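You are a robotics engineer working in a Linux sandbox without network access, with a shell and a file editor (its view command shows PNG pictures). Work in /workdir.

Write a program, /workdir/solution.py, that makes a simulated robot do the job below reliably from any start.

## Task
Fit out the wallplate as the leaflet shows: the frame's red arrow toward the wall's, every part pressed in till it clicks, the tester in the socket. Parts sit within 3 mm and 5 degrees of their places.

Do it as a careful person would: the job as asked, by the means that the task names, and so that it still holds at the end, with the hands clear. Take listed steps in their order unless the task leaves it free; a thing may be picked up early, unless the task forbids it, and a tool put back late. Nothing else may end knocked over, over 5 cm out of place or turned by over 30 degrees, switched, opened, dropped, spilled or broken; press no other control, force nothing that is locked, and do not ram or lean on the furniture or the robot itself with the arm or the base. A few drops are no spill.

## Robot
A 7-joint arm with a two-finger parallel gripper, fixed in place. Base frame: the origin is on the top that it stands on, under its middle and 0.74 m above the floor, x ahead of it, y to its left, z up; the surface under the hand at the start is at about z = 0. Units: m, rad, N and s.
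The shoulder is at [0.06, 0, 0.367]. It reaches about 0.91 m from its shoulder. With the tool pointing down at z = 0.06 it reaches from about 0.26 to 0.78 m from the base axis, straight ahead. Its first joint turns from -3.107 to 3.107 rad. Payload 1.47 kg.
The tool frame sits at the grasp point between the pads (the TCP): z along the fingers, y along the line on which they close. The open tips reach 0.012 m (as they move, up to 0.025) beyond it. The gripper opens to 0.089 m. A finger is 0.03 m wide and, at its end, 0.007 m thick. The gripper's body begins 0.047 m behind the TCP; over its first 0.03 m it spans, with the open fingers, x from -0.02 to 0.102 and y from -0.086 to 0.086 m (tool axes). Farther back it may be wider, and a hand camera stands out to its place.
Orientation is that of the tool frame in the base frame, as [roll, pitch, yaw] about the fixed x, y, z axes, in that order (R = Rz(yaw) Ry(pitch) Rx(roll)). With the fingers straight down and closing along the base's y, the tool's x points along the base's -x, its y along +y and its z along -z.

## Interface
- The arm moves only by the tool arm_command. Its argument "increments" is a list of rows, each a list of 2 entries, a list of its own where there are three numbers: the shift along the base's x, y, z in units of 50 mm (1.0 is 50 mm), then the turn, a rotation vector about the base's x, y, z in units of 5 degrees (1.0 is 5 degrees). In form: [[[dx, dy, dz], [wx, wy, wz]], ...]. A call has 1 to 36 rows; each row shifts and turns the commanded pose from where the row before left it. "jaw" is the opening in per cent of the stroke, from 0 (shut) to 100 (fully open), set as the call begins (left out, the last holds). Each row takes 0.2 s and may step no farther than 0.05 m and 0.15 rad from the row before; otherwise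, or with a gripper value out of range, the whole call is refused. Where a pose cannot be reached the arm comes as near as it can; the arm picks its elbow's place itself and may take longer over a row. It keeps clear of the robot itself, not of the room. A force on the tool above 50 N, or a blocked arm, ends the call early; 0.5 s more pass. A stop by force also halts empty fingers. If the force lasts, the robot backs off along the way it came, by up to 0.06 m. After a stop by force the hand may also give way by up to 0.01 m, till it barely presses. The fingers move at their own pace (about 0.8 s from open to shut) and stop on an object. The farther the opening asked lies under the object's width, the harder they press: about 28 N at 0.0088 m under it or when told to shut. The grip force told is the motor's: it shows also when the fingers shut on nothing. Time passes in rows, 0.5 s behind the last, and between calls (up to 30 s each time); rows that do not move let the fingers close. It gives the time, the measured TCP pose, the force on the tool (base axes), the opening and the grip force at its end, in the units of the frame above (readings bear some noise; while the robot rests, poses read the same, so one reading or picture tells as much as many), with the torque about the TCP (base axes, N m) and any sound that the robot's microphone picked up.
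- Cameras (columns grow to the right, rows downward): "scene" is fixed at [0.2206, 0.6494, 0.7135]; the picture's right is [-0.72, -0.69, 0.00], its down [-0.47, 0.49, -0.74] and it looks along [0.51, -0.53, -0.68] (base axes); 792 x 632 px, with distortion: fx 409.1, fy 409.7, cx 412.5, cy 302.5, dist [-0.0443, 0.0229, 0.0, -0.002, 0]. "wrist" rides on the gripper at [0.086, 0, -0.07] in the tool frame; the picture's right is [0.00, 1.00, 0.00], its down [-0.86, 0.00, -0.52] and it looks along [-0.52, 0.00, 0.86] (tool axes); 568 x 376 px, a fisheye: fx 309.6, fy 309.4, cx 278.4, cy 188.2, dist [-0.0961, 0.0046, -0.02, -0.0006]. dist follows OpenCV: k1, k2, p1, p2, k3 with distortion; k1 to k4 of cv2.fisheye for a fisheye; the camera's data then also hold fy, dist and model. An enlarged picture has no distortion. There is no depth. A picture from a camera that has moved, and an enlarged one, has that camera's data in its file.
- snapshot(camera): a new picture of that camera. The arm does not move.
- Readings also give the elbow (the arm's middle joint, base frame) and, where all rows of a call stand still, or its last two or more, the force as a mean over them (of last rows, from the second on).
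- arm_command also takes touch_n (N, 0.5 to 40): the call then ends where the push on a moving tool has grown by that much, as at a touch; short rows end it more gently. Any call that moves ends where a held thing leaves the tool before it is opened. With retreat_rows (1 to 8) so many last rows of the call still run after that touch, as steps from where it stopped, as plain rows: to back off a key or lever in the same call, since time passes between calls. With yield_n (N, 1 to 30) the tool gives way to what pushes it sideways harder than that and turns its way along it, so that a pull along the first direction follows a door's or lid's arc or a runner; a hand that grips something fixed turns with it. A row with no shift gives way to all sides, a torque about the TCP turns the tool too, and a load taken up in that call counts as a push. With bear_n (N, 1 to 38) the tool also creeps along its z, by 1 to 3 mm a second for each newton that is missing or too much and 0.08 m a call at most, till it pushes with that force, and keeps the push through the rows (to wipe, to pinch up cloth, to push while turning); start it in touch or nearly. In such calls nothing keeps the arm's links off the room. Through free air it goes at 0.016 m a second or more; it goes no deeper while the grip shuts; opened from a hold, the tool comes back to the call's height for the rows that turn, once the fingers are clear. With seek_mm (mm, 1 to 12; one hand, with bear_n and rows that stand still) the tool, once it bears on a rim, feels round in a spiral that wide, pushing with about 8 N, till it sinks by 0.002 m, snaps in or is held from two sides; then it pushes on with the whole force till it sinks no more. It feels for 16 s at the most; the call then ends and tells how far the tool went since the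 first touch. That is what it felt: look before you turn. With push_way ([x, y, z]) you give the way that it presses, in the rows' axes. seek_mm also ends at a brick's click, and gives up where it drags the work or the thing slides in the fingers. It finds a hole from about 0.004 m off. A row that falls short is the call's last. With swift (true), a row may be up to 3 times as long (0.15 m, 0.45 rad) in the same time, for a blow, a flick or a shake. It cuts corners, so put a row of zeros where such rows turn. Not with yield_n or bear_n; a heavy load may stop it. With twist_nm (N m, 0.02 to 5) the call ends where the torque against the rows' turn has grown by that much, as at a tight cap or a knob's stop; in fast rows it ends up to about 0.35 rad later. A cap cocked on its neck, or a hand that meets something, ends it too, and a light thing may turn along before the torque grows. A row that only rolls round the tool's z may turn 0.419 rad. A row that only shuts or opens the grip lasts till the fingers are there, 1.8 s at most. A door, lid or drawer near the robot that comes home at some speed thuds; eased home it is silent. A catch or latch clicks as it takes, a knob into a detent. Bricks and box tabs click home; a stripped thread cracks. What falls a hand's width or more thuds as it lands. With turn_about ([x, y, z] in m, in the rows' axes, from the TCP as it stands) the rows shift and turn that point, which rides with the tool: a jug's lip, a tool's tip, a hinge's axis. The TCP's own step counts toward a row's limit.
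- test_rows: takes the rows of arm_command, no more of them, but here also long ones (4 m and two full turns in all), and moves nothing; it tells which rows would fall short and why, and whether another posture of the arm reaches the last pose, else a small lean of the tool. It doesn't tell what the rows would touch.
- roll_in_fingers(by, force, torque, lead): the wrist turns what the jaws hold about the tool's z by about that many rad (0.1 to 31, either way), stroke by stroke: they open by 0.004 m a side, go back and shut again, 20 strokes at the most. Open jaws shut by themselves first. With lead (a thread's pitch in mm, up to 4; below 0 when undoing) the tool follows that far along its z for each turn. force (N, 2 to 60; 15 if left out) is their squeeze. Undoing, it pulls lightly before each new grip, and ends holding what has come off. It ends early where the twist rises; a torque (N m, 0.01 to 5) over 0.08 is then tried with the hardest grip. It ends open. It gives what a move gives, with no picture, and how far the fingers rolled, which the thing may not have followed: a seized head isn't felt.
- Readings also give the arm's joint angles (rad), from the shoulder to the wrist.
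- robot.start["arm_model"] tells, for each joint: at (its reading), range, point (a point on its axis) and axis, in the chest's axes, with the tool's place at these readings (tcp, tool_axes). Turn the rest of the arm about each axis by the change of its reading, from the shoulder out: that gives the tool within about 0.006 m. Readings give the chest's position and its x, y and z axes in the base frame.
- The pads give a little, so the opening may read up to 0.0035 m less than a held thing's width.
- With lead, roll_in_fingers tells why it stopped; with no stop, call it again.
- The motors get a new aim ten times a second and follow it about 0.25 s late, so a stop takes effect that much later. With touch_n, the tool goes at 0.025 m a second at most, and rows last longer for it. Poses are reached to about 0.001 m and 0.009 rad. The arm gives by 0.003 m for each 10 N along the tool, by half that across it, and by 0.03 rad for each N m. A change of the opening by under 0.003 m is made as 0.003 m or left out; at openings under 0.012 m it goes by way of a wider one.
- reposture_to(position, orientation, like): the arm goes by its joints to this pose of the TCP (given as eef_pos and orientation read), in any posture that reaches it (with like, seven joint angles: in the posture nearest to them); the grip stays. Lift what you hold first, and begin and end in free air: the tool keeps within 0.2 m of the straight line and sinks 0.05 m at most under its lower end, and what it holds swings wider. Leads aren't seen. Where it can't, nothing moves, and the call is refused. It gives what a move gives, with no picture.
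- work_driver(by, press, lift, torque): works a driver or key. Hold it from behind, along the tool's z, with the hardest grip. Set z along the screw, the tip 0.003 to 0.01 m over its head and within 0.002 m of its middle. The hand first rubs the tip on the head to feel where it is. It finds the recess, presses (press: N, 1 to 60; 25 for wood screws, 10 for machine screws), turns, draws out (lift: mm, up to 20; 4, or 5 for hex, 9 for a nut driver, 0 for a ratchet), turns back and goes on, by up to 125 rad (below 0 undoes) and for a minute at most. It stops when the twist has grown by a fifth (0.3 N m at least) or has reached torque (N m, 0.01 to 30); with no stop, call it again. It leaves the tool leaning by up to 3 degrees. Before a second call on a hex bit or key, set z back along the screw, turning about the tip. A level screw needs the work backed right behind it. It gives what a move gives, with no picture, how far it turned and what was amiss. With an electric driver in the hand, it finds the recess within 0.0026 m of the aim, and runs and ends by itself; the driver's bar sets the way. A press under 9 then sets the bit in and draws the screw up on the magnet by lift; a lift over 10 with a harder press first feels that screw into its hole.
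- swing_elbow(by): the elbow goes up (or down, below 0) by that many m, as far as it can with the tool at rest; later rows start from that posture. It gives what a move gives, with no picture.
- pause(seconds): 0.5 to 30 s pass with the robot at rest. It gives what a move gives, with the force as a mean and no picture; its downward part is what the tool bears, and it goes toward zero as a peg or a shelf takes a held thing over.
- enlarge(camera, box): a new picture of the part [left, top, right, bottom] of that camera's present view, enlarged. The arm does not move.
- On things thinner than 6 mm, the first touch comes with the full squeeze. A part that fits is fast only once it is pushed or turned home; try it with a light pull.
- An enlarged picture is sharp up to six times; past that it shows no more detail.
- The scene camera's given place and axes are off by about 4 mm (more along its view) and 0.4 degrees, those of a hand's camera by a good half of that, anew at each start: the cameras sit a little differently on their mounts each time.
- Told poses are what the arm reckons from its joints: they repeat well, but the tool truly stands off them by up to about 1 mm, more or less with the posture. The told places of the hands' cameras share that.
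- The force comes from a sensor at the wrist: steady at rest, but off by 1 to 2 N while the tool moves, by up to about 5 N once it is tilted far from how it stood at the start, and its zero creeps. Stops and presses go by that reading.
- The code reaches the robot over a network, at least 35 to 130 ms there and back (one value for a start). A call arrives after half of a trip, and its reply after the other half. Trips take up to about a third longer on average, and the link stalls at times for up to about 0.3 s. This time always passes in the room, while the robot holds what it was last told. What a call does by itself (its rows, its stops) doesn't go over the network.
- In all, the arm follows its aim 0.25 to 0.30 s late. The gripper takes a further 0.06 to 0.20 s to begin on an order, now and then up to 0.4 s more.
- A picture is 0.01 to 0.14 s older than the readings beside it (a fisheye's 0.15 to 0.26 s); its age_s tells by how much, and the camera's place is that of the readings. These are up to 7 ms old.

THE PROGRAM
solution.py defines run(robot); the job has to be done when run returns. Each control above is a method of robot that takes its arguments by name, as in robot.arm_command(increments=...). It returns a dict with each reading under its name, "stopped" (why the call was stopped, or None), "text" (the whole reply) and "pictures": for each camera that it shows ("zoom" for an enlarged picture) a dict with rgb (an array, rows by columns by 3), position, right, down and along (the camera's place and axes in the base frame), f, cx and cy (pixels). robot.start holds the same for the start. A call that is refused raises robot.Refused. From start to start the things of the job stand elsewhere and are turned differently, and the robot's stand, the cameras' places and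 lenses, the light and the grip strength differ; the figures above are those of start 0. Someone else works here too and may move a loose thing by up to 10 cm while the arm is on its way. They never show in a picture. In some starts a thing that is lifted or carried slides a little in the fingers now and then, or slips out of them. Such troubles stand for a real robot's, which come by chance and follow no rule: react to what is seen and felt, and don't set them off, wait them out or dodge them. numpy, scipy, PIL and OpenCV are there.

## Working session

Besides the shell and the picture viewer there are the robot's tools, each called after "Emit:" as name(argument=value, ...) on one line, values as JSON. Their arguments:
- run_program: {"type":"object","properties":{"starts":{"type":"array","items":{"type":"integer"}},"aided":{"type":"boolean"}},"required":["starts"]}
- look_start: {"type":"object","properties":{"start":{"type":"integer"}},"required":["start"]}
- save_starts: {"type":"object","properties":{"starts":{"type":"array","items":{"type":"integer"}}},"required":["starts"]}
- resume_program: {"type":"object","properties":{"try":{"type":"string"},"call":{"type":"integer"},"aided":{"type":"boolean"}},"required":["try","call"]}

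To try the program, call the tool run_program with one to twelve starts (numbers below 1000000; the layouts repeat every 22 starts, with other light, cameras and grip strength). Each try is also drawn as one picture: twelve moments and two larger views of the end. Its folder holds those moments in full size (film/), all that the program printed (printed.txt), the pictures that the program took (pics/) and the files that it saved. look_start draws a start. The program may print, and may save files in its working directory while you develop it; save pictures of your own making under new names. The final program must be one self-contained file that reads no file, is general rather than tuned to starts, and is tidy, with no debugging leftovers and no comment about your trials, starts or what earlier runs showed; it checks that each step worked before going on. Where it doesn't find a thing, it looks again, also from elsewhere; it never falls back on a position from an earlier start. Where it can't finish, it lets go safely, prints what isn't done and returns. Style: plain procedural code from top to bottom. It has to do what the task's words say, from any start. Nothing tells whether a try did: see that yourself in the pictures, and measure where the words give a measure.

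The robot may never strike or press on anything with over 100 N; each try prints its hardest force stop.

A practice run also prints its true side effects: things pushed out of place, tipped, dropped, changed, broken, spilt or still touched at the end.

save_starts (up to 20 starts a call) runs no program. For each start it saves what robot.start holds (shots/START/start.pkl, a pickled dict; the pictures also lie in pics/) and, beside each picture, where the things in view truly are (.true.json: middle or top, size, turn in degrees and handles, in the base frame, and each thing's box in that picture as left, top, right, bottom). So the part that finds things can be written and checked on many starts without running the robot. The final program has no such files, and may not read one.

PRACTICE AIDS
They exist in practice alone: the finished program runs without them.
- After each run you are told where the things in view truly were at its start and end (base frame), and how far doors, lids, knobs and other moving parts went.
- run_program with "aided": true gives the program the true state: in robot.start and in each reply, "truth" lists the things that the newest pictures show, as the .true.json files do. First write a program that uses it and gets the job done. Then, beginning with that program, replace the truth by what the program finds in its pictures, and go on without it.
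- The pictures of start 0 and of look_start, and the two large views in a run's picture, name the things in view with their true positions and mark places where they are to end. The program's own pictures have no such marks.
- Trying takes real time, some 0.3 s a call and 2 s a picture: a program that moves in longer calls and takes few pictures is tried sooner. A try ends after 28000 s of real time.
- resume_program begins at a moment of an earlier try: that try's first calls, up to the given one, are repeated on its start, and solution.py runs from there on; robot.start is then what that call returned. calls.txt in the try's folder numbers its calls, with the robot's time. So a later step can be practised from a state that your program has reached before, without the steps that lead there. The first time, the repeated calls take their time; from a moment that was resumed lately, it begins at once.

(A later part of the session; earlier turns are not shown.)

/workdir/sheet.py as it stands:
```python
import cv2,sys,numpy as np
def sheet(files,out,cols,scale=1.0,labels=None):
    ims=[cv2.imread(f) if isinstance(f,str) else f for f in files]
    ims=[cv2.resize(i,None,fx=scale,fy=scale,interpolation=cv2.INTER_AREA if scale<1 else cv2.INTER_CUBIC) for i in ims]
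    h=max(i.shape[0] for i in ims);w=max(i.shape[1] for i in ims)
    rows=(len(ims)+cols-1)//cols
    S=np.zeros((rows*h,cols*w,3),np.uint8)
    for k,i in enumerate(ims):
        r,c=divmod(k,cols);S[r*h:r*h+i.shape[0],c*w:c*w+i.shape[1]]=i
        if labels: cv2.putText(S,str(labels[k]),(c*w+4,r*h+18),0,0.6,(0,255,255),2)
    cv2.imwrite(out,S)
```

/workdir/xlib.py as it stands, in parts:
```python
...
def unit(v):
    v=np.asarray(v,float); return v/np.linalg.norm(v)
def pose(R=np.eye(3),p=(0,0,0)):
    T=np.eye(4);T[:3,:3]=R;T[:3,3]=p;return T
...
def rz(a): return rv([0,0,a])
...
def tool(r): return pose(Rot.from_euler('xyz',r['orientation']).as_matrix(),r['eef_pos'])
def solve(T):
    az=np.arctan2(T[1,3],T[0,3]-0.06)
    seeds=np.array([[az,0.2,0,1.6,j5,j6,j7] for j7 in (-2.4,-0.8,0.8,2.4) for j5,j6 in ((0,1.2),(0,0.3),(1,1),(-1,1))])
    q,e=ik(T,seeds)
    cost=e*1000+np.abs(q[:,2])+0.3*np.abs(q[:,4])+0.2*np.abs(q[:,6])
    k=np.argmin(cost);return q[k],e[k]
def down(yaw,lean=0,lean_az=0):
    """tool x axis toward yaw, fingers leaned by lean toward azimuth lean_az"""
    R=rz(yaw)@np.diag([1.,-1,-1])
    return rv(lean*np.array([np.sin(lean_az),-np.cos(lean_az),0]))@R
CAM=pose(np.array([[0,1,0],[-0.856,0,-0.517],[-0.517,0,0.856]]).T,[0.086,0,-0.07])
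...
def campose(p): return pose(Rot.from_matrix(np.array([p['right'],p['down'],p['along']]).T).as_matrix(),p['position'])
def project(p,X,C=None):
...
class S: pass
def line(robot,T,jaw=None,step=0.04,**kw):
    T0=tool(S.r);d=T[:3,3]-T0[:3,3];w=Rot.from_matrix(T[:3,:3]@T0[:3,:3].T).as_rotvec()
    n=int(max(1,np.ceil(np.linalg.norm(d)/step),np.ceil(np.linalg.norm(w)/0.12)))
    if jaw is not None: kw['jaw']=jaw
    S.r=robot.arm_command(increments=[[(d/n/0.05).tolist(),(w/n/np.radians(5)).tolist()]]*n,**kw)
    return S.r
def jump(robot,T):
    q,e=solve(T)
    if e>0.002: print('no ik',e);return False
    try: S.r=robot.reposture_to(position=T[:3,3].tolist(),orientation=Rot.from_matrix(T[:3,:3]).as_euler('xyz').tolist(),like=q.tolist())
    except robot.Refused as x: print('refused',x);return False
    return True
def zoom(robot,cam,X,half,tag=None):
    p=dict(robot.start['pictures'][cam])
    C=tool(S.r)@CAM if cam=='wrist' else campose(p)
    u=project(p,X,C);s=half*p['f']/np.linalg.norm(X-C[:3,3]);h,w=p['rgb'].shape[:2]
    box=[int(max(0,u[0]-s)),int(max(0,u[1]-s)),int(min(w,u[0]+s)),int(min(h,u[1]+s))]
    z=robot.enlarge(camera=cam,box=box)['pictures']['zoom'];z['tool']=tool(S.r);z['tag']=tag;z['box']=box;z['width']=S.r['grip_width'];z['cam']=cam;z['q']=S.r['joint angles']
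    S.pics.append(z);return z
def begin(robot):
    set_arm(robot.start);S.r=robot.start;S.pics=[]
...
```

View /workdir/tmp/a.png

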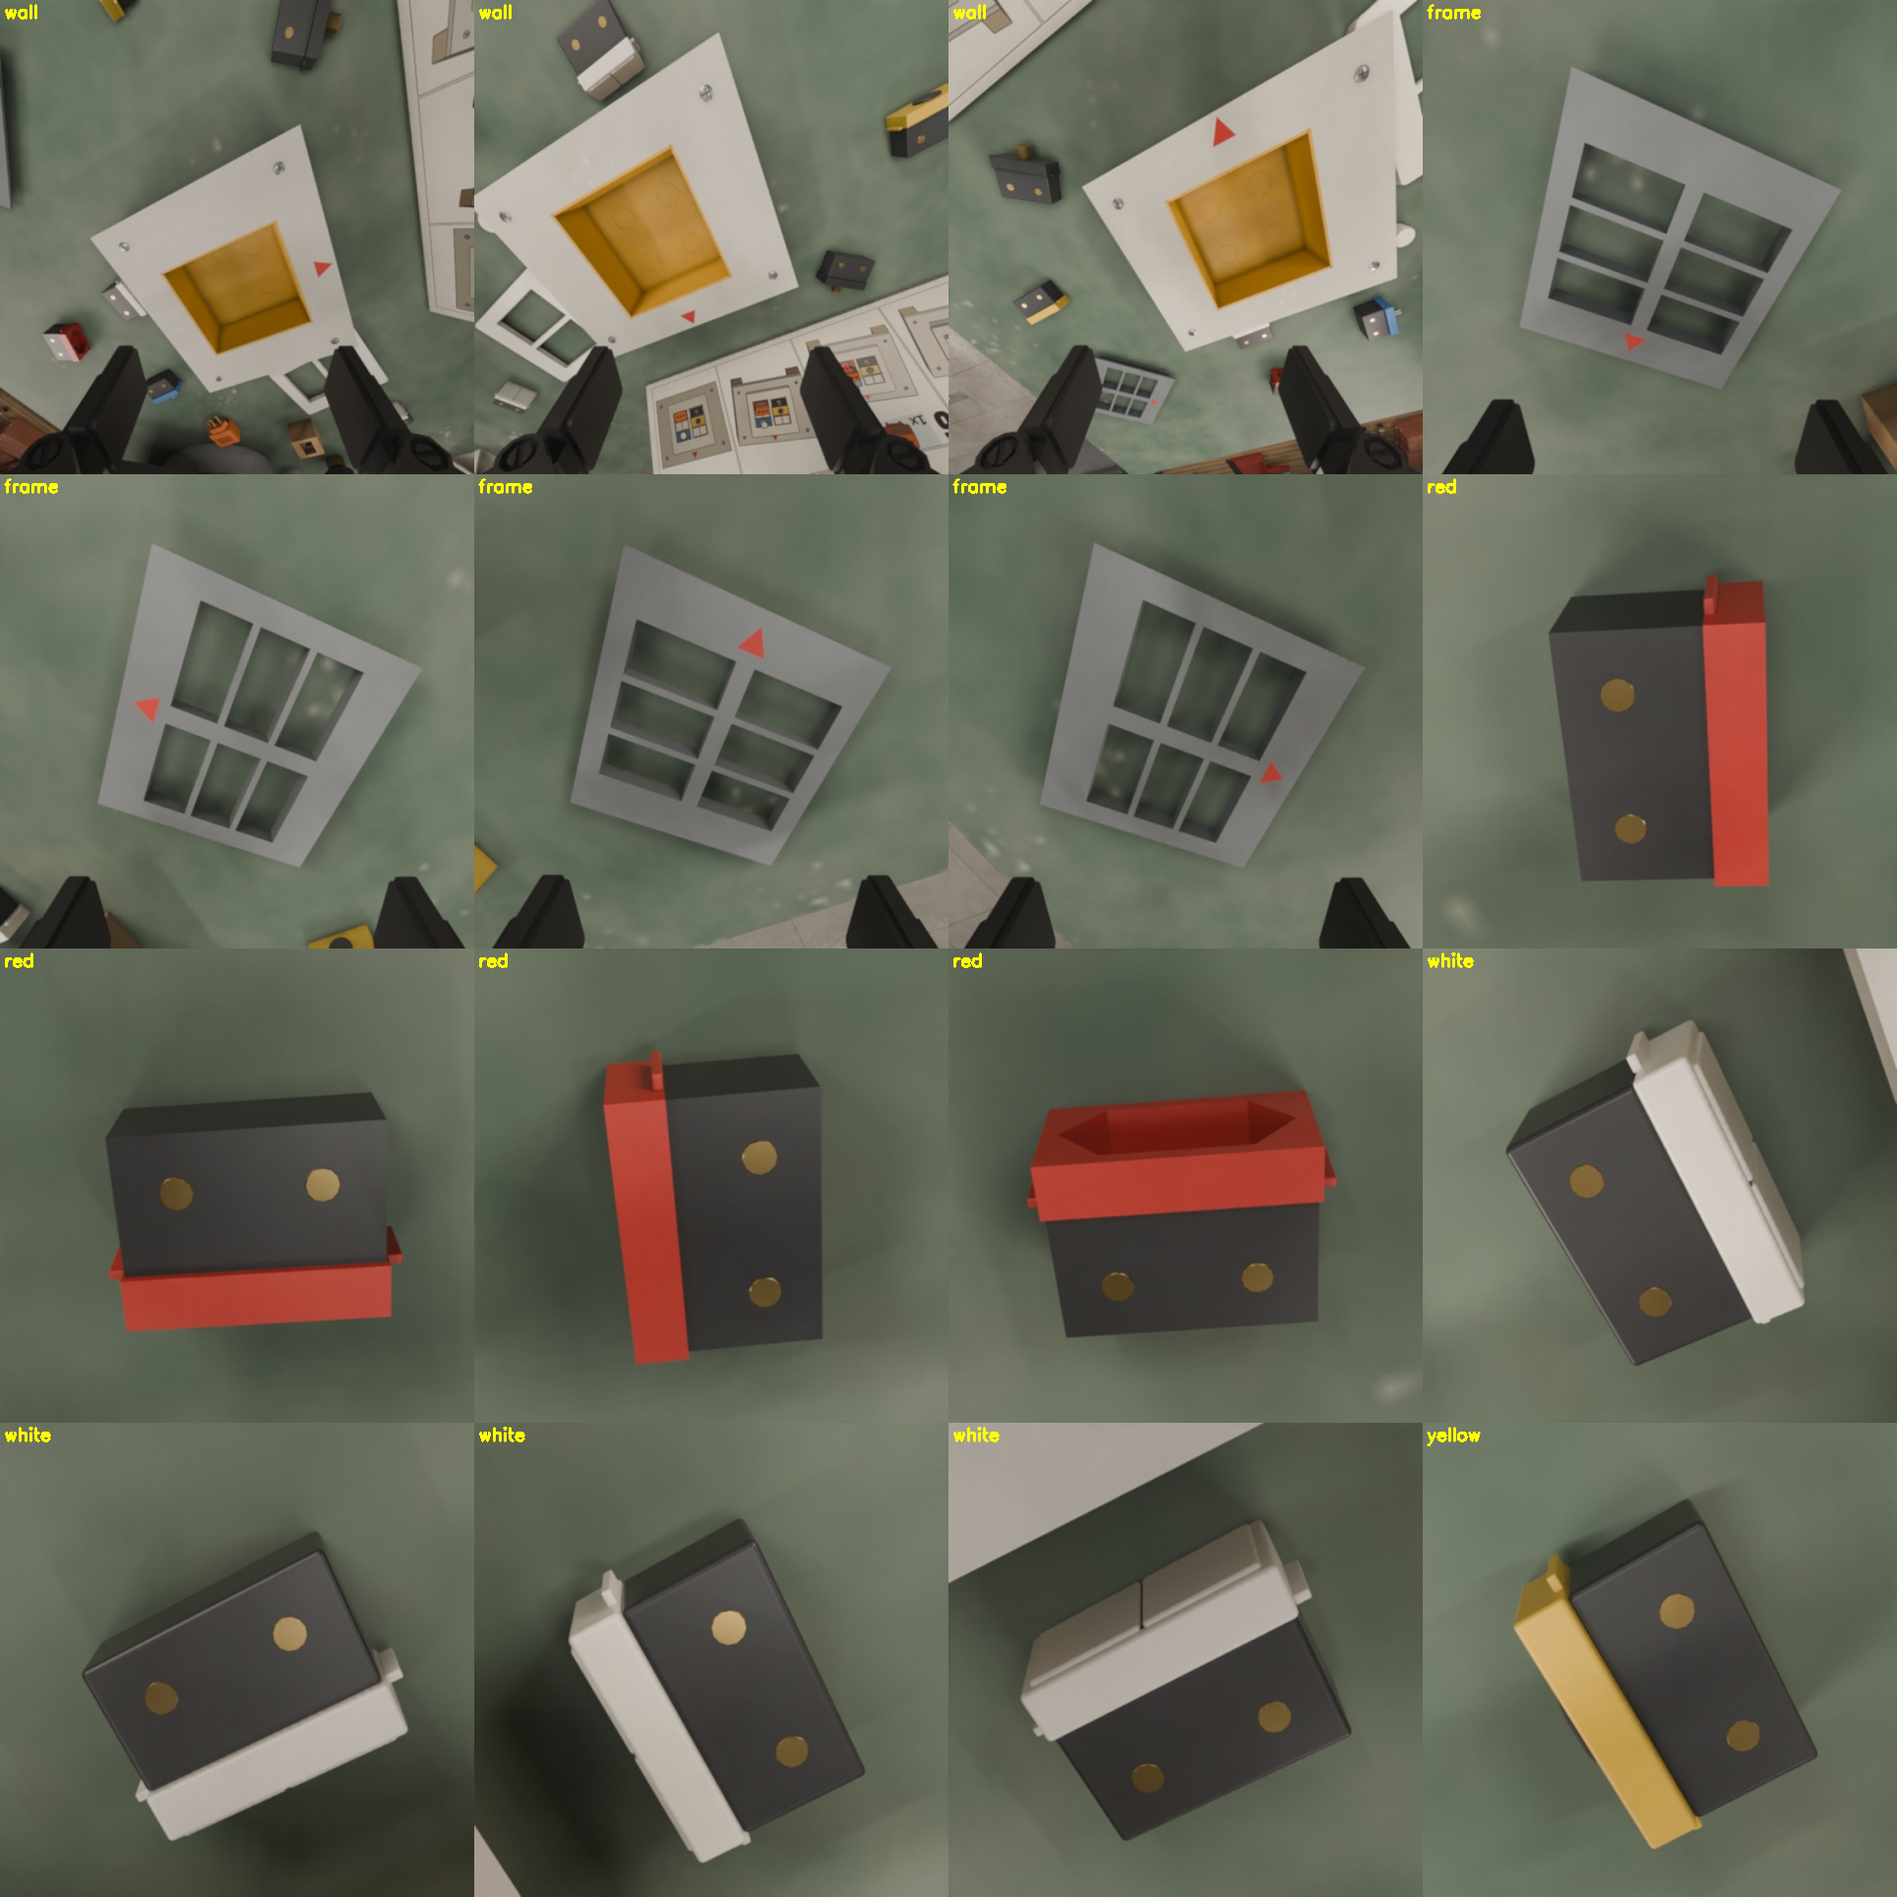

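View /workdir/tmp/b.png

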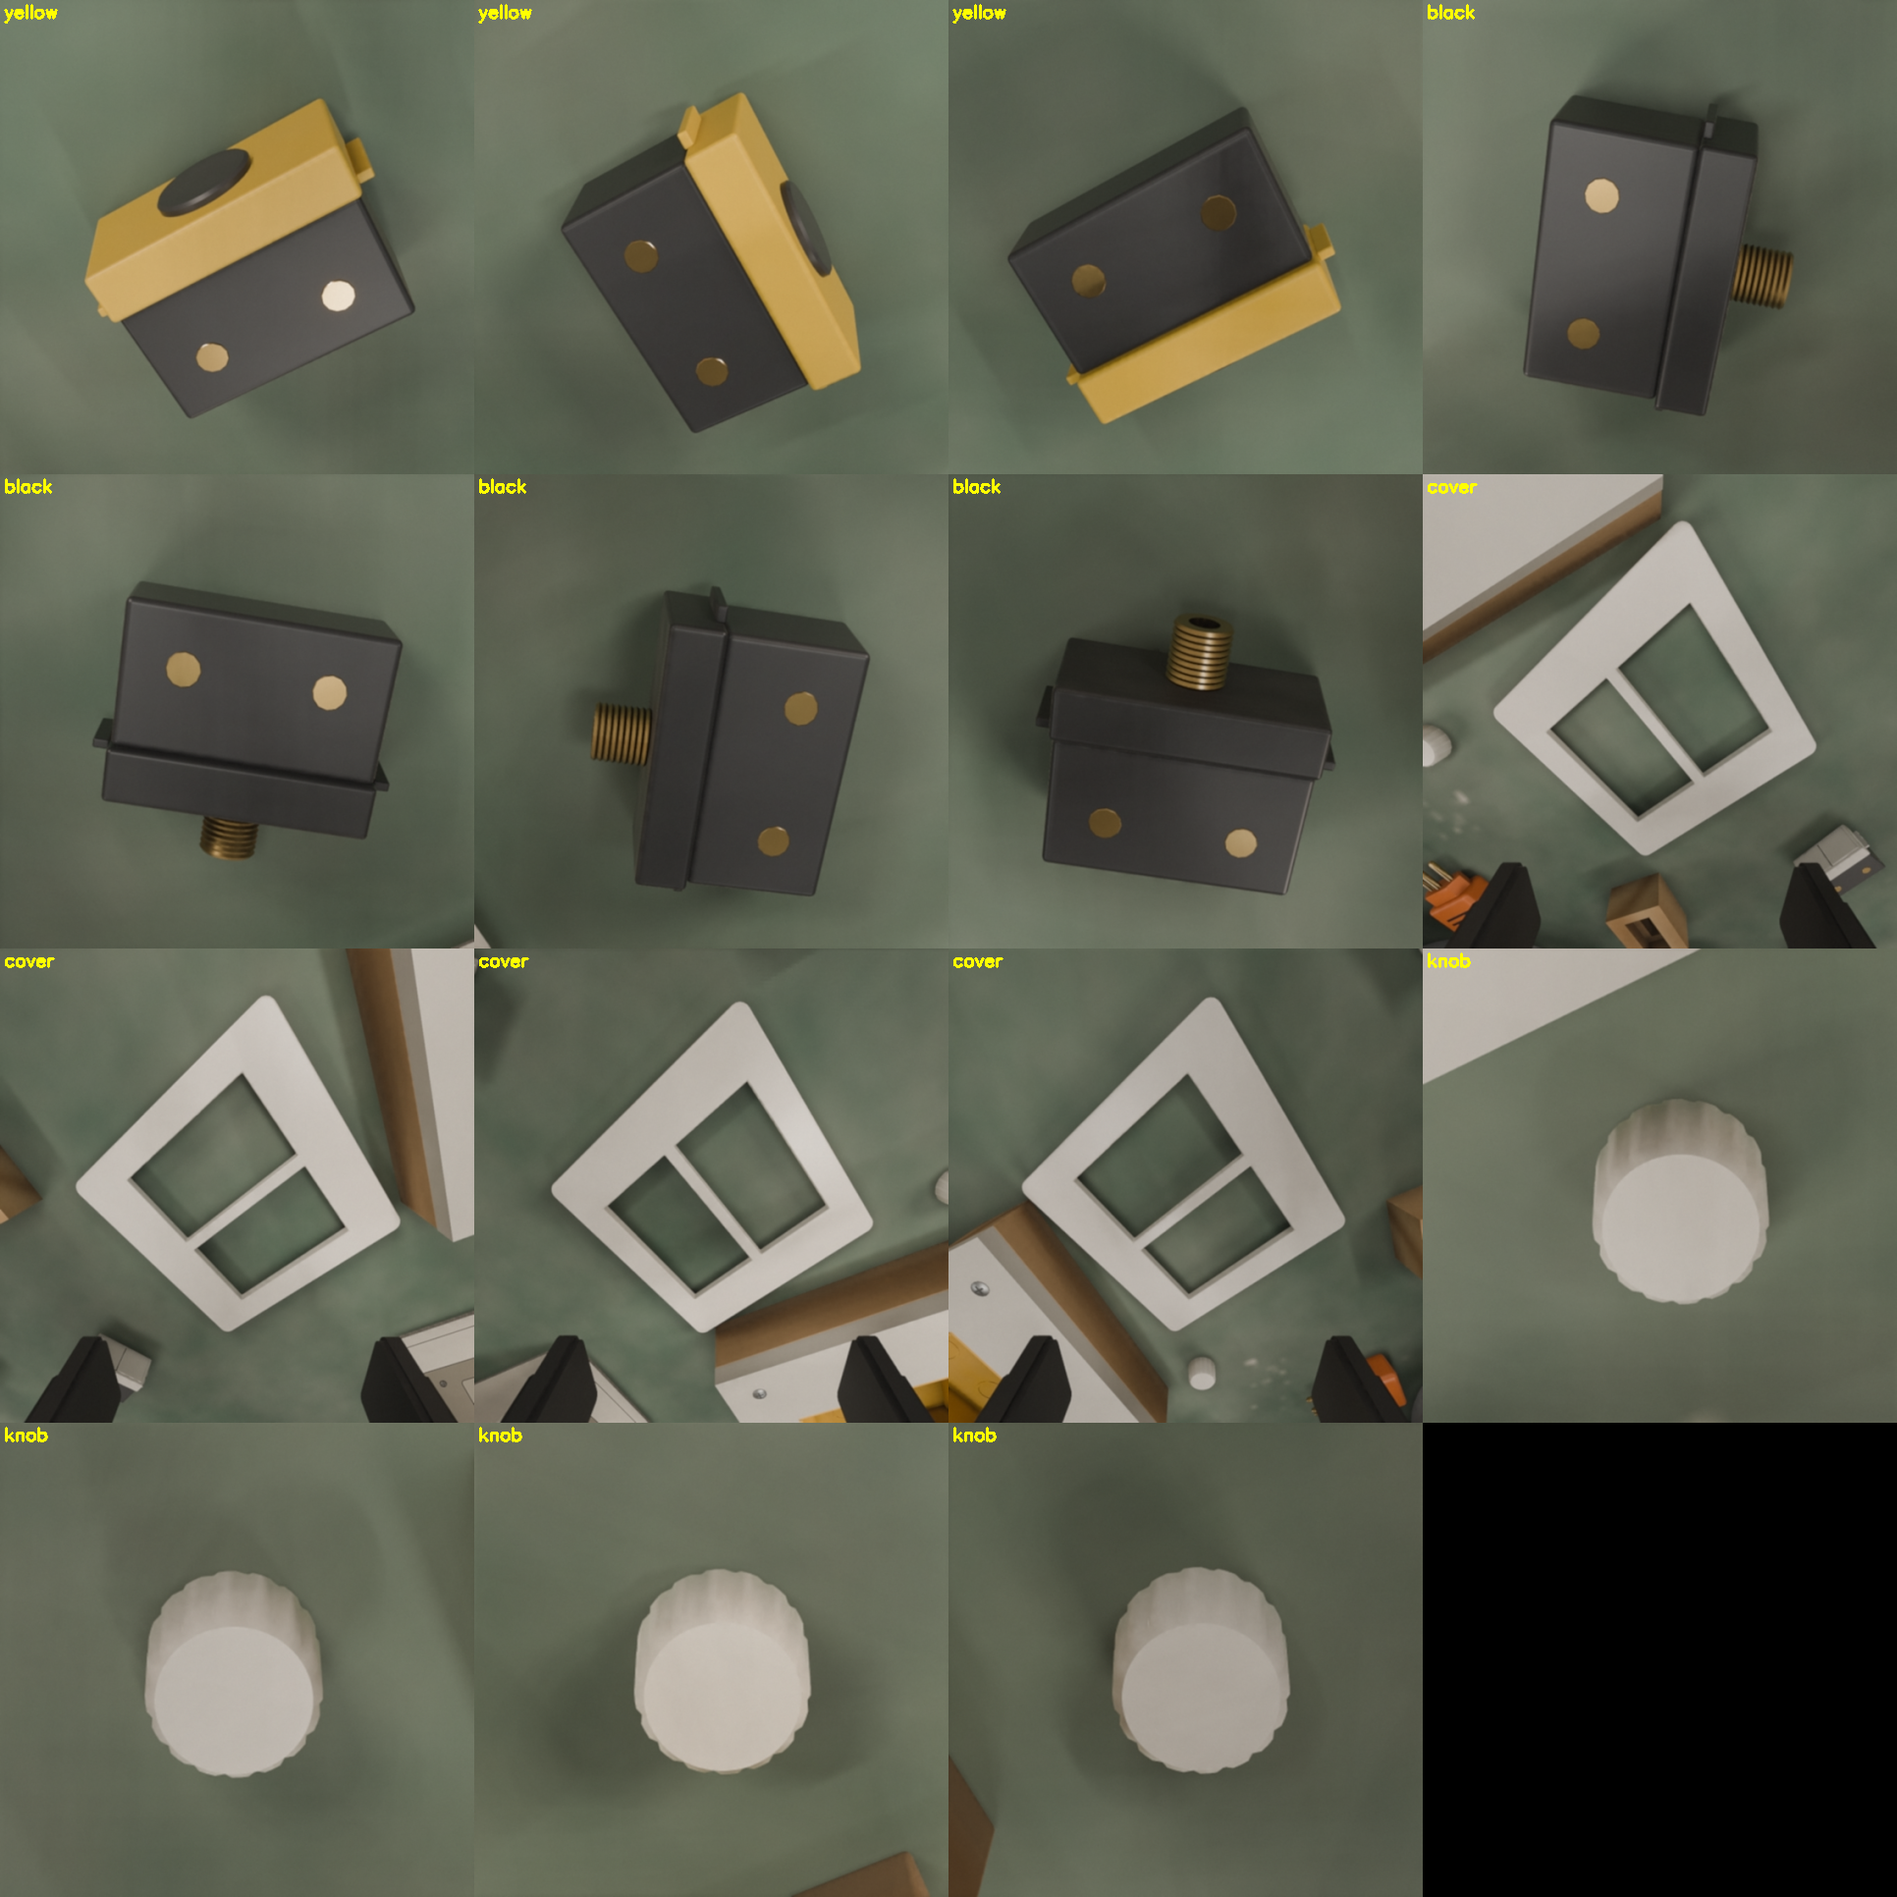

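View /workdir/tmp/c.png

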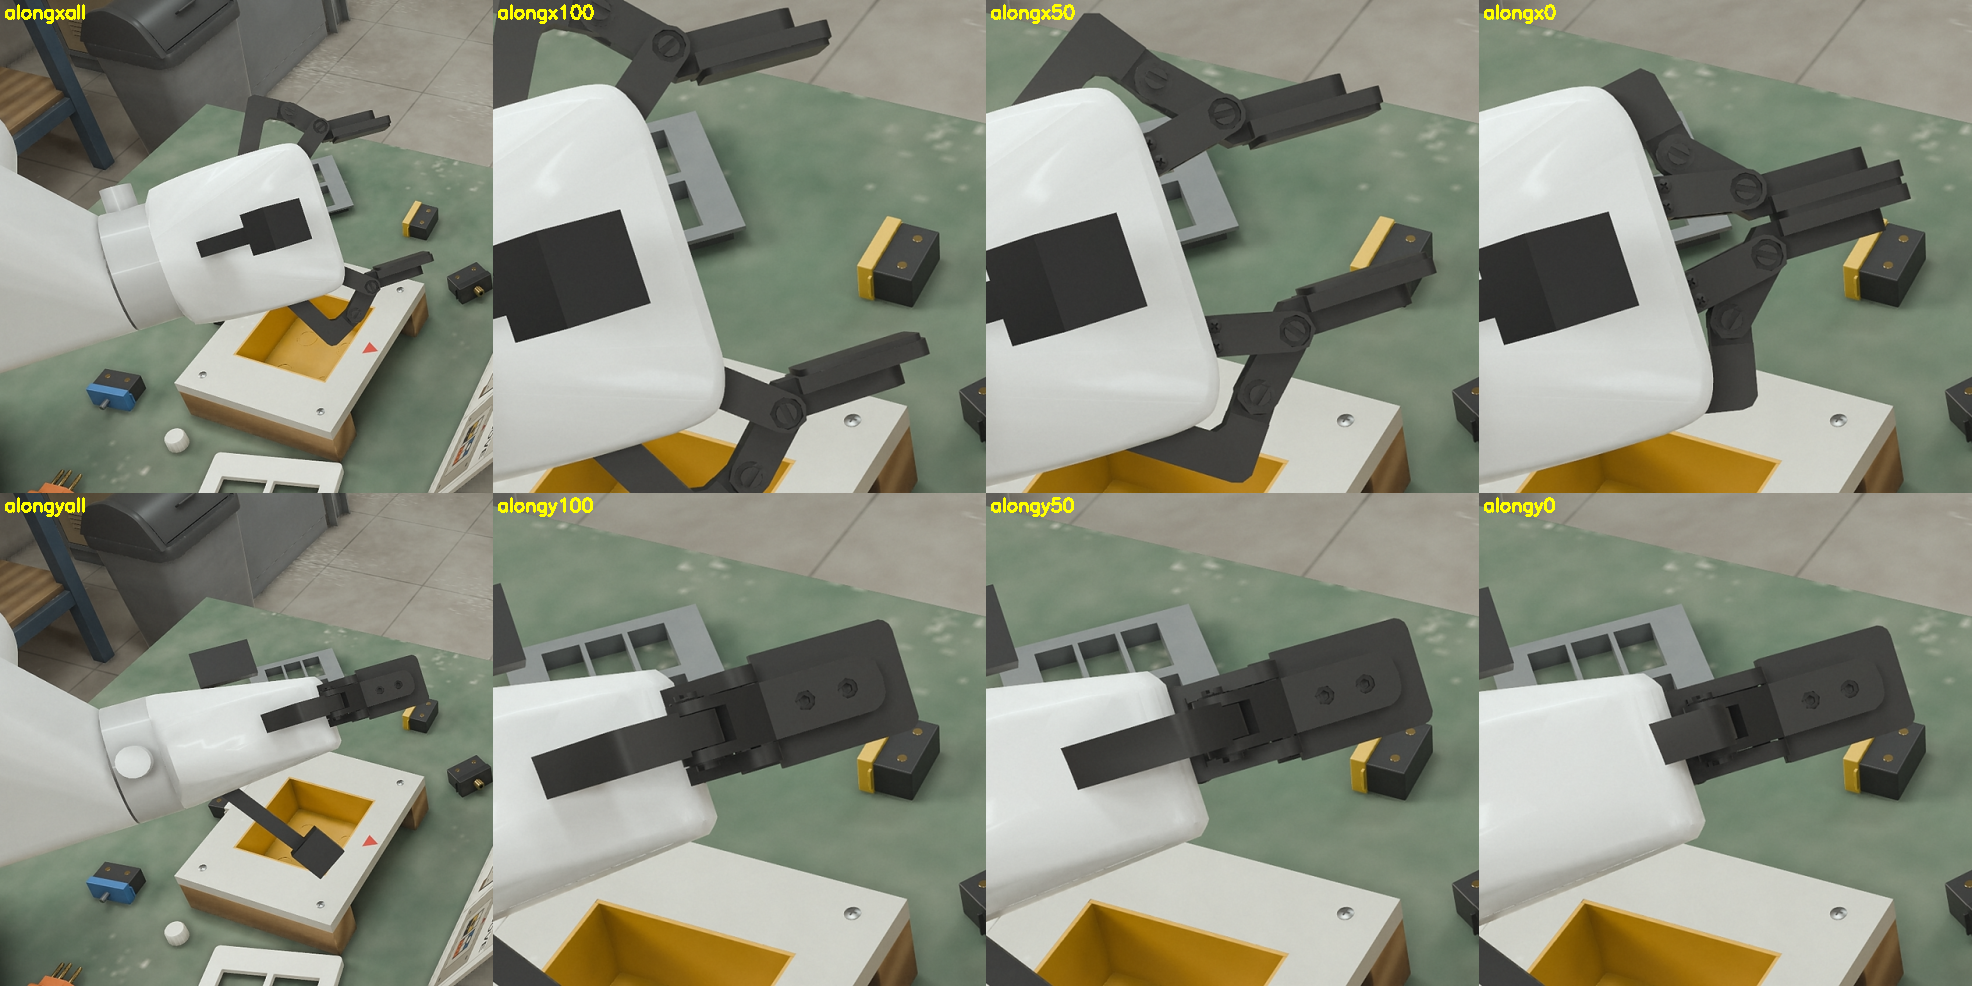

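```bash
cd /workdir && cat > rect.py <<'E'
from xlib import *
def rect(p,F,xr,yr,s,grid=0.01,C=None,lab=True):
    """picture p on plane z=0 of frame F; s px per m"""
    xs=np.arange(xr[0],xr[1],1/s);ys=np.arange(yr[0],yr[1],1/s)
    X,Y=np.meshgrid(xs,ys);P=np.stack([X,Y,0*X],-1)@F[:3,:3].T+F[:3,3]
    u=project(p,P,C).astype(np.float32)
    im=cv2.remap(np.ascontiguousarray(p['rgb'][:,:,::-1]),u[...,0],u[...,1],cv2.INTER_CUBIC)
    if grid:
        o=im.copy()
        for g in np.arange(np.ceil(xr[0]/grid),xr[1]/grid):
            x=int(round((g*grid-xr[0])*s));cv2.line(o,(x,0),(x,len(ys)),(255,255,0) if g else (0,0,255),1)
        for g in np.arange(np.ceil(yr[0]/grid),yr[1]/grid):
            y=int(round((g*grid-yr[0])*s));cv2.line(o,(0,y),(len(xs),y),(255,255,0) if g else (0,0,255),1)
        im=cv2.addWeighted(im,0.7,o,0.3,0)
        for g in np.arange(np.ceil(xr[0]/grid),xr[1]/grid):
            if g%2==0: cv2.putText(im,'%d'%round(g*grid*1000),(int((g*grid-xr[0])*s)-8,12),0,0.38,(0,255,255),1)
        for g in np.arange(np.ceil(yr[0]/grid),yr[1]/grid):
            if g%2==0: cv2.putText(im,'%d'%round(g*grid*1000),(0,int((g*grid-yr[0])*s)+4),0,0.38,(0,255,255),1)
    return im
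E
python3 -c "
from rect import *
from sheet import *
P={p['tag']:p for p in pickle.load(open('runs/007_start18/pics.pkl','rb'))}
ZY=np.array([[0,0,1],[0,1,0],[-1,0,0]]).T;ZX=np.array([[0,0,1],[1,0,0],[0,1,0]]).T
def g(i): return np.clip((i/255.)**0.6*255,0,255).astype(np.uint8)
a=rect(P['alongxall'],P['alongxall']['tool']@pose(ZY),(-0.2,0.04),(-0.11,0.11),2700)
b=rect(P['alongyall'],P['alongyall']['tool']@pose(ZX),(-0.2,0.04),(-0.09,0.13),2700)
c=rect(P['alongx50'],P['alongx50']['tool']@pose(ZY,[0.015,0,0]),(-0.07,0.04),(-0.075,0.035),5400,0.005)
d=rect(P['alongy50'],P['alongy50']['tool']@pose(ZX,[0,-0.029,0]),(-0.07,0.04),(-0.055,0.055),5400,0.005)
e=rect(P['alongx0'],P['alongx0']['tool']@pose(ZY,[0.015,0,0]),(-0.07,0.04),(-0.055,0.055),5400,0.005)
sheet([g(i) for i in (a,b,c,d,e)],'tmp/a.png',3)
"
```

```text
(no output)
```

View /workdir/tmp/a.png

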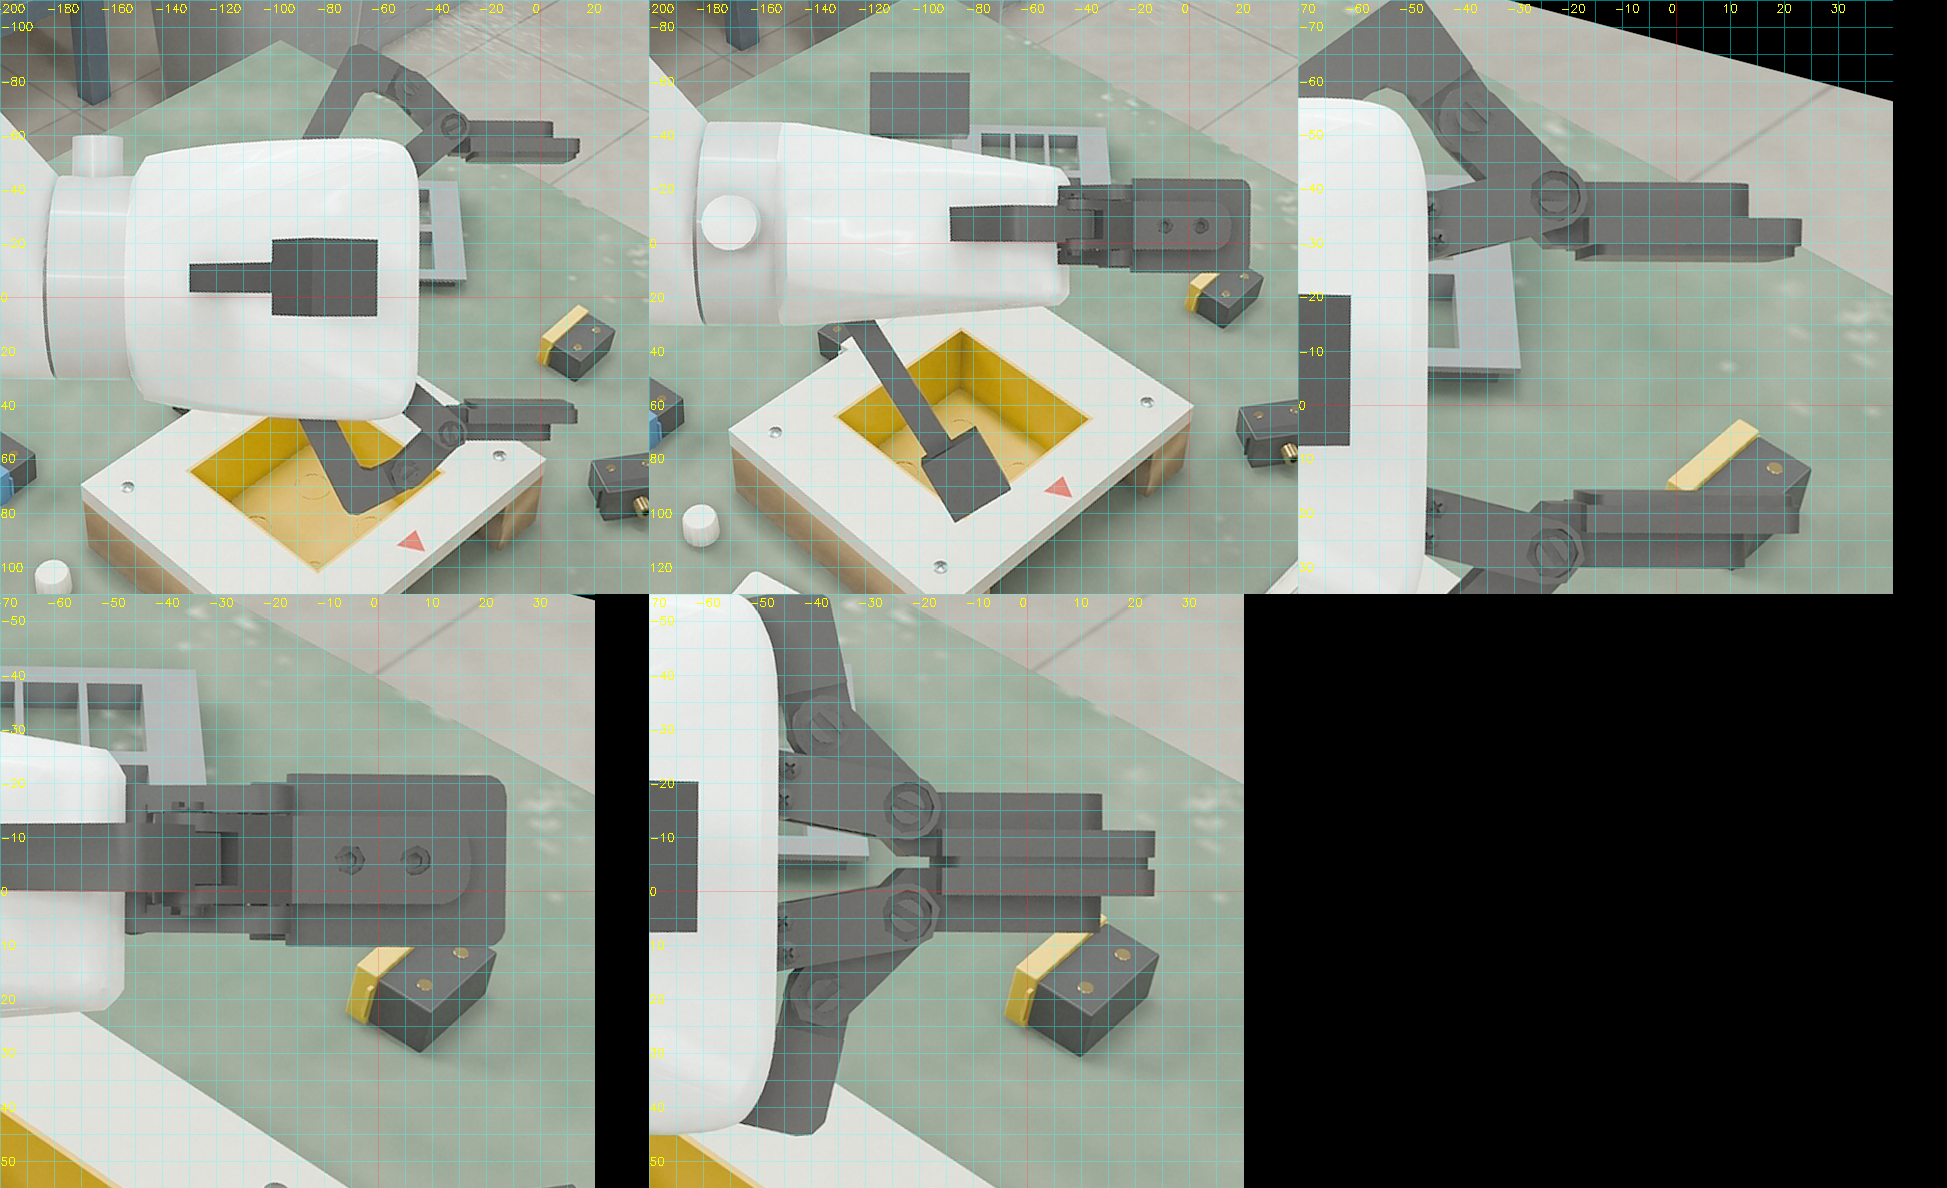

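```bash
cd /workdir
python3 -c "
from rect import *
from sheet import *
P=pickle.load(open('runs/007_start18/pics.pkl','rb'))
def by(t): return [p for p in P if p['tag']==t]
# wall: triangulate corners from hand-picked pixels
def tri(obs):
    A=np.zeros((3,3));b=np.zeros(3)
    for p,u in obs:
        C=campose(p);d=unit(C[:3,:3]@[(u[0]-p['cx'])/p['f'],(u[1]-p['cy'])/p['f'],1]);M=np.eye(3)-np.outer(d,d);A+=M;b+=M@C[:3,3]
    return np.linalg.solve(A,b)
W=by('wall');k=1/0.85
for nm,us in dict(TL=[(306,127),(813-483,292),(1103-966,190)],BL=[(92,242),(732-483,33),(1207-966,357)],bTL=[(281,226),(744-483,280),(1188-966,207)],bBL=[(166,279),(684-483,148),(1241-966,315)],bBR=[(220,360),(562-483,219),(1356-966,270)],bTR=[(317,327),(643-483,322),(1335-966,131)]).items():
    print(nm,tri([(p,np.array(u)*k) for p,u in zip(W,us)]).round(4))
ims=[rect(by('frame')[2],pose(rz(np.radians(89)),[0.476,0.387,0.0125]),(-.065,.065),(-.065,.065),4800),
 rect(by('cover')[0],pose(rz(np.radians(-31)),[0.331,-0.047,0.011]),(-.07,.07),(-.07,.07),4400),
 rect(by('red')[1],pose(rz(np.radians(24)),[0.271,0.284,0.022]),(-.03,.03),(-.03,.03),10000,0.005)]
sheet(ims,'tmp/a.png',3)
"
```

```text
TL [0.5522 0.1233 0.0567]
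BL [0.4357 0.2403 0.0574]
bTL [0.4947 0.1135 0.0573]
bBL [0.4248 0.1831 0.0575]
bBR [0.3546 0.1134 0.0561]
bTR [0.4241 0.0427 0.0554]
```

View /workdir/tmp/a.png

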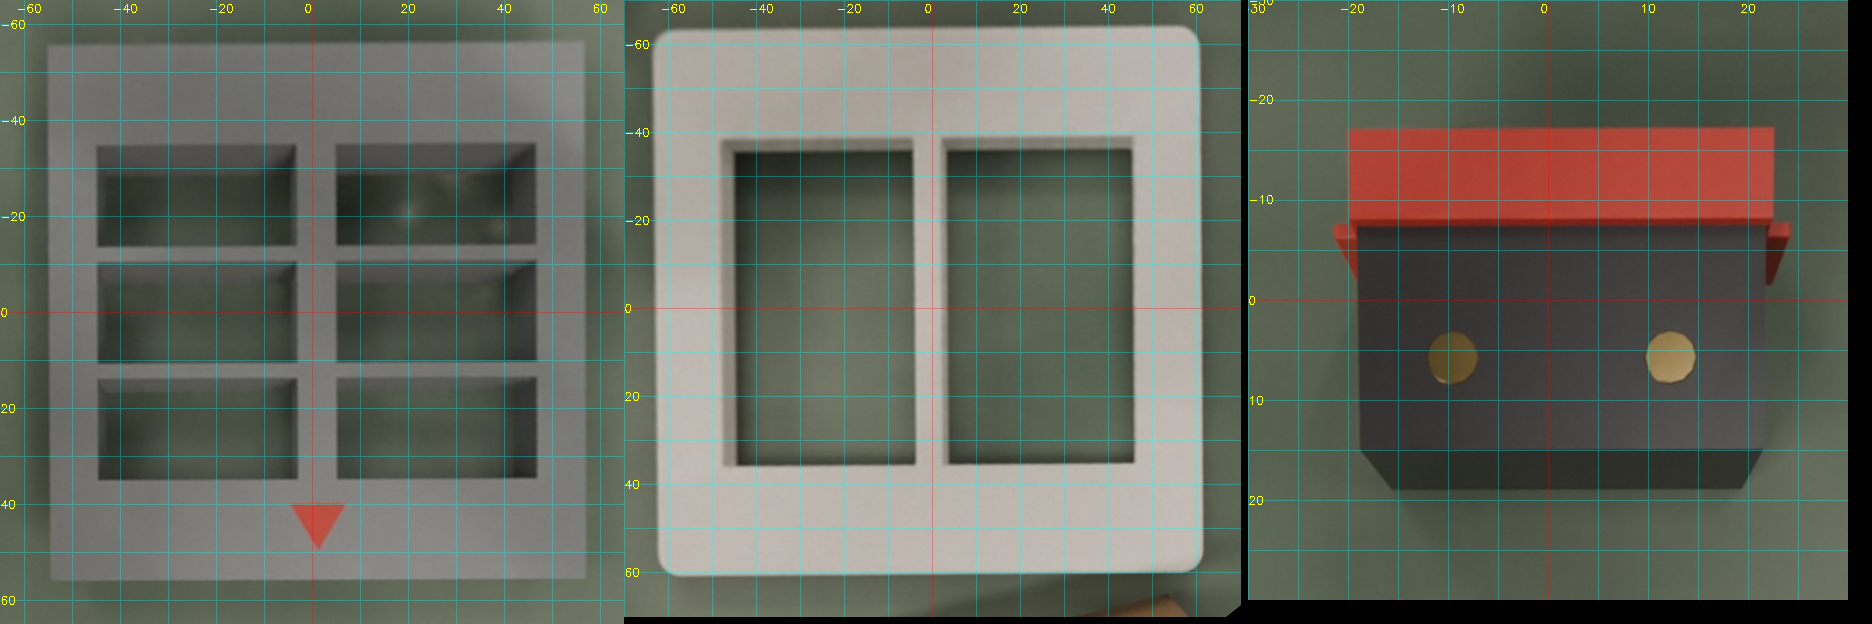

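```bash
cd /workdir && cat > x3.py <<'E'
def run(robot):
    begin(robot)
    up=tool(S.r);up[2,3]=0.36;line(robot,up)
    def view(name,X,half,T):
        U=T.copy();U[2,3]=max(0.22,U[2,3])
        if not jump(robot,U): return
        line(robot,T)
        zoom(robot,'wrist',np.array(X),half,name)
        line(robot,U)
    # survey, camera looking straight down
    for az,r in ((-40,0.3),(-10,0.3),(30,0.3),(70,0.3),(0,0.5),(25,0.55),(50,0.5)):
        a=np.radians(az);R=down(a+np.pi,np.radians(31),a+np.pi)
        T=pose(R,[0.06+r*np.cos(a),r*np.sin(a),0.42]);T[:3,3]-=R@CAM[:3,3]
        if jump(robot,T):
            p=robot.snapshot(camera='wrist')['pictures']['wrist'];p.update(tag='survey',cam='wrist',tool=tool(S.r));S.pics.append(p)
            print(az,r,S.r['joint angles'])
    for name,X,half,h in (('tester',[0.421,0.302,0.011],0.045,0.09),('blue',[0.357,0.233,0.012],0.035,0.09)):
        for yaw in (20,110,200,290):
            T=pose(down(np.radians(yaw)),np.array(X)+[0,0,h]);T[:3,3]-=T[:3,0]*0.0
            view(name,X,half,T)
    p=robot.start['pictures']['scene'];C=campose(p)
    d=C[:3,:3]@[((1262-673)/0.85-p['cx'])/p['f'],(305/0.85-p['cy'])/p['f'],1];X=C[:3,3]+d*(0.035-C[2,3])/d[2];print('stand',X)
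    for yaw in (110,150,200,250,290):
        T=pose(down(np.radians(yaw)),X+[0,0,0.11]);T[:3,3]-=T[:3,0]*(0.07 if yaw in(150,250) else 0.0)
        view('stand',X,0.06,T)
    for name,X in (('tester',[0.421,0.302,0.011]),('wall',[0.52,0.16,0.03])): zoom(robot,'scene',np.array(X),0.05 if name=='tester' else 0.13,'s'+name)
    # low views of the tester's ends and the blue face
    for name,X,azs in (('tester',[0.421,0.302,0.011],(37,217)),('blue',[0.357,0.233,0.012],(142,322))):
        for az in azs:
            a=np.radians(az);R=down(a+np.pi,np.radians(30),a);T=pose(R,np.array(X)-R[:,2]*0.12)
            view(name+'low',X,0.04,T)
    pickle.dump(S.pics,open('pics.pkl','wb'))
E
cat xlib.py x3.py > solution.py
```

```text
(no output)
```

Emit:
run_program(starts=[7], aided=true)

```text
start 7: the program ran to its end; ended at 114 s after 75 calls; force stops 0; side effects: none; picture: runs/008_start7/film.png
truly, at the start (base frame, m): grey support frame middle [0.684, 0.297, 0.006], turned -141.0 degrees; white switch module middle [0.534, 0.557, 0.011], turned -163.0 degrees; white switch module middle [0.287, 0.128, 0.011], turned -98.0 degrees; blue dimmer module middle [0.357, 0.233, 0.012], turned -128.0 degrees; yellow bell push module middle [0.663, 0.43, 0.011], turned 133.0 degrees; black aerial module middle [0.547, 0.442, 0.012], turned -129.0 degrees; red socket module middle [0.651, 0.135, 0.011], turned 0.0 degrees; white cover plate middle [0.409, -0.026, 0.006], turned -110.0 degrees; white dimmer knob middle [0.358, -0.158, 0.008], turned 180.0 degrees; orange socket tester middle [0.421, 0.302, 0.011], turned 127.0 degrees; leaflet middle [0.703, -0.024, 0.133], turned -135.0 degrees
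truly, at the end (base frame, m): grey support frame middle [0.684, 0.297, 0.006], turned -141.0 degrees; white switch module middle [0.534, 0.557, 0.011], turned -163.0 degrees; white switch module middle [0.287, 0.128, 0.011], turned -98.0 degrees; blue dimmer module middle [0.357, 0.233, 0.012], turned -128.0 degrees; yellow bell push module middle [0.663, 0.43, 0.011], turned 133.0 degrees; black aerial module middle [0.547, 0.442, 0.012], turned -129.0 degrees; red socket module middle [0.651, 0.135, 0.011], turned 0.0 degrees; white cover plate middle [0.409, -0.026, 0.006], turned -110.0 degrees; white dimmer knob middle [0.358, -0.158, 0.008], turned 180.0 degrees; orange socket tester middle [0.421, 0.302, 0.011], turned 127.0 degrees; white test cap middle [0.127, -0.064, 0.013], turned -135.0 degrees; pressure gauge middle [0.202, -0.117, 0.023], turned -135.0 degrees
no ik 0.038768173909172796
no ik 0.03872074811803683
no ik 0.0386622896949595
no ik 0.03863396339785065
0 0.5 [-0.195, 0.864, 0.428, 0.843, -0.251, 2.028, -3.009]
no ik 0.037938730448804296
50 0.5 [0.658, 0.867, 0.466, 0.846, -0.276, 2.028, -2.998]
stand [ 0.2718002  -0.00586156  0.035     ]
```

```bash
cd /workdir && python3 -c "
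from sheet import *
import pickle
P=pickle.load(open('runs/008_start7/pics.pkl','rb'))
W=[p for p in P if p['tag']=='survey']
sheet([p['rgb'][:,:,::-1] for p in W],'tmp/a.png',3,1)
W=[p for p in P if p['tag']!='survey']
sheet([p['rgb'][:568,:568,::-1] for p in W],'tmp/b.png',5,0.7,[p['tag'] for p in W])
"
```

```text
(no output)
```

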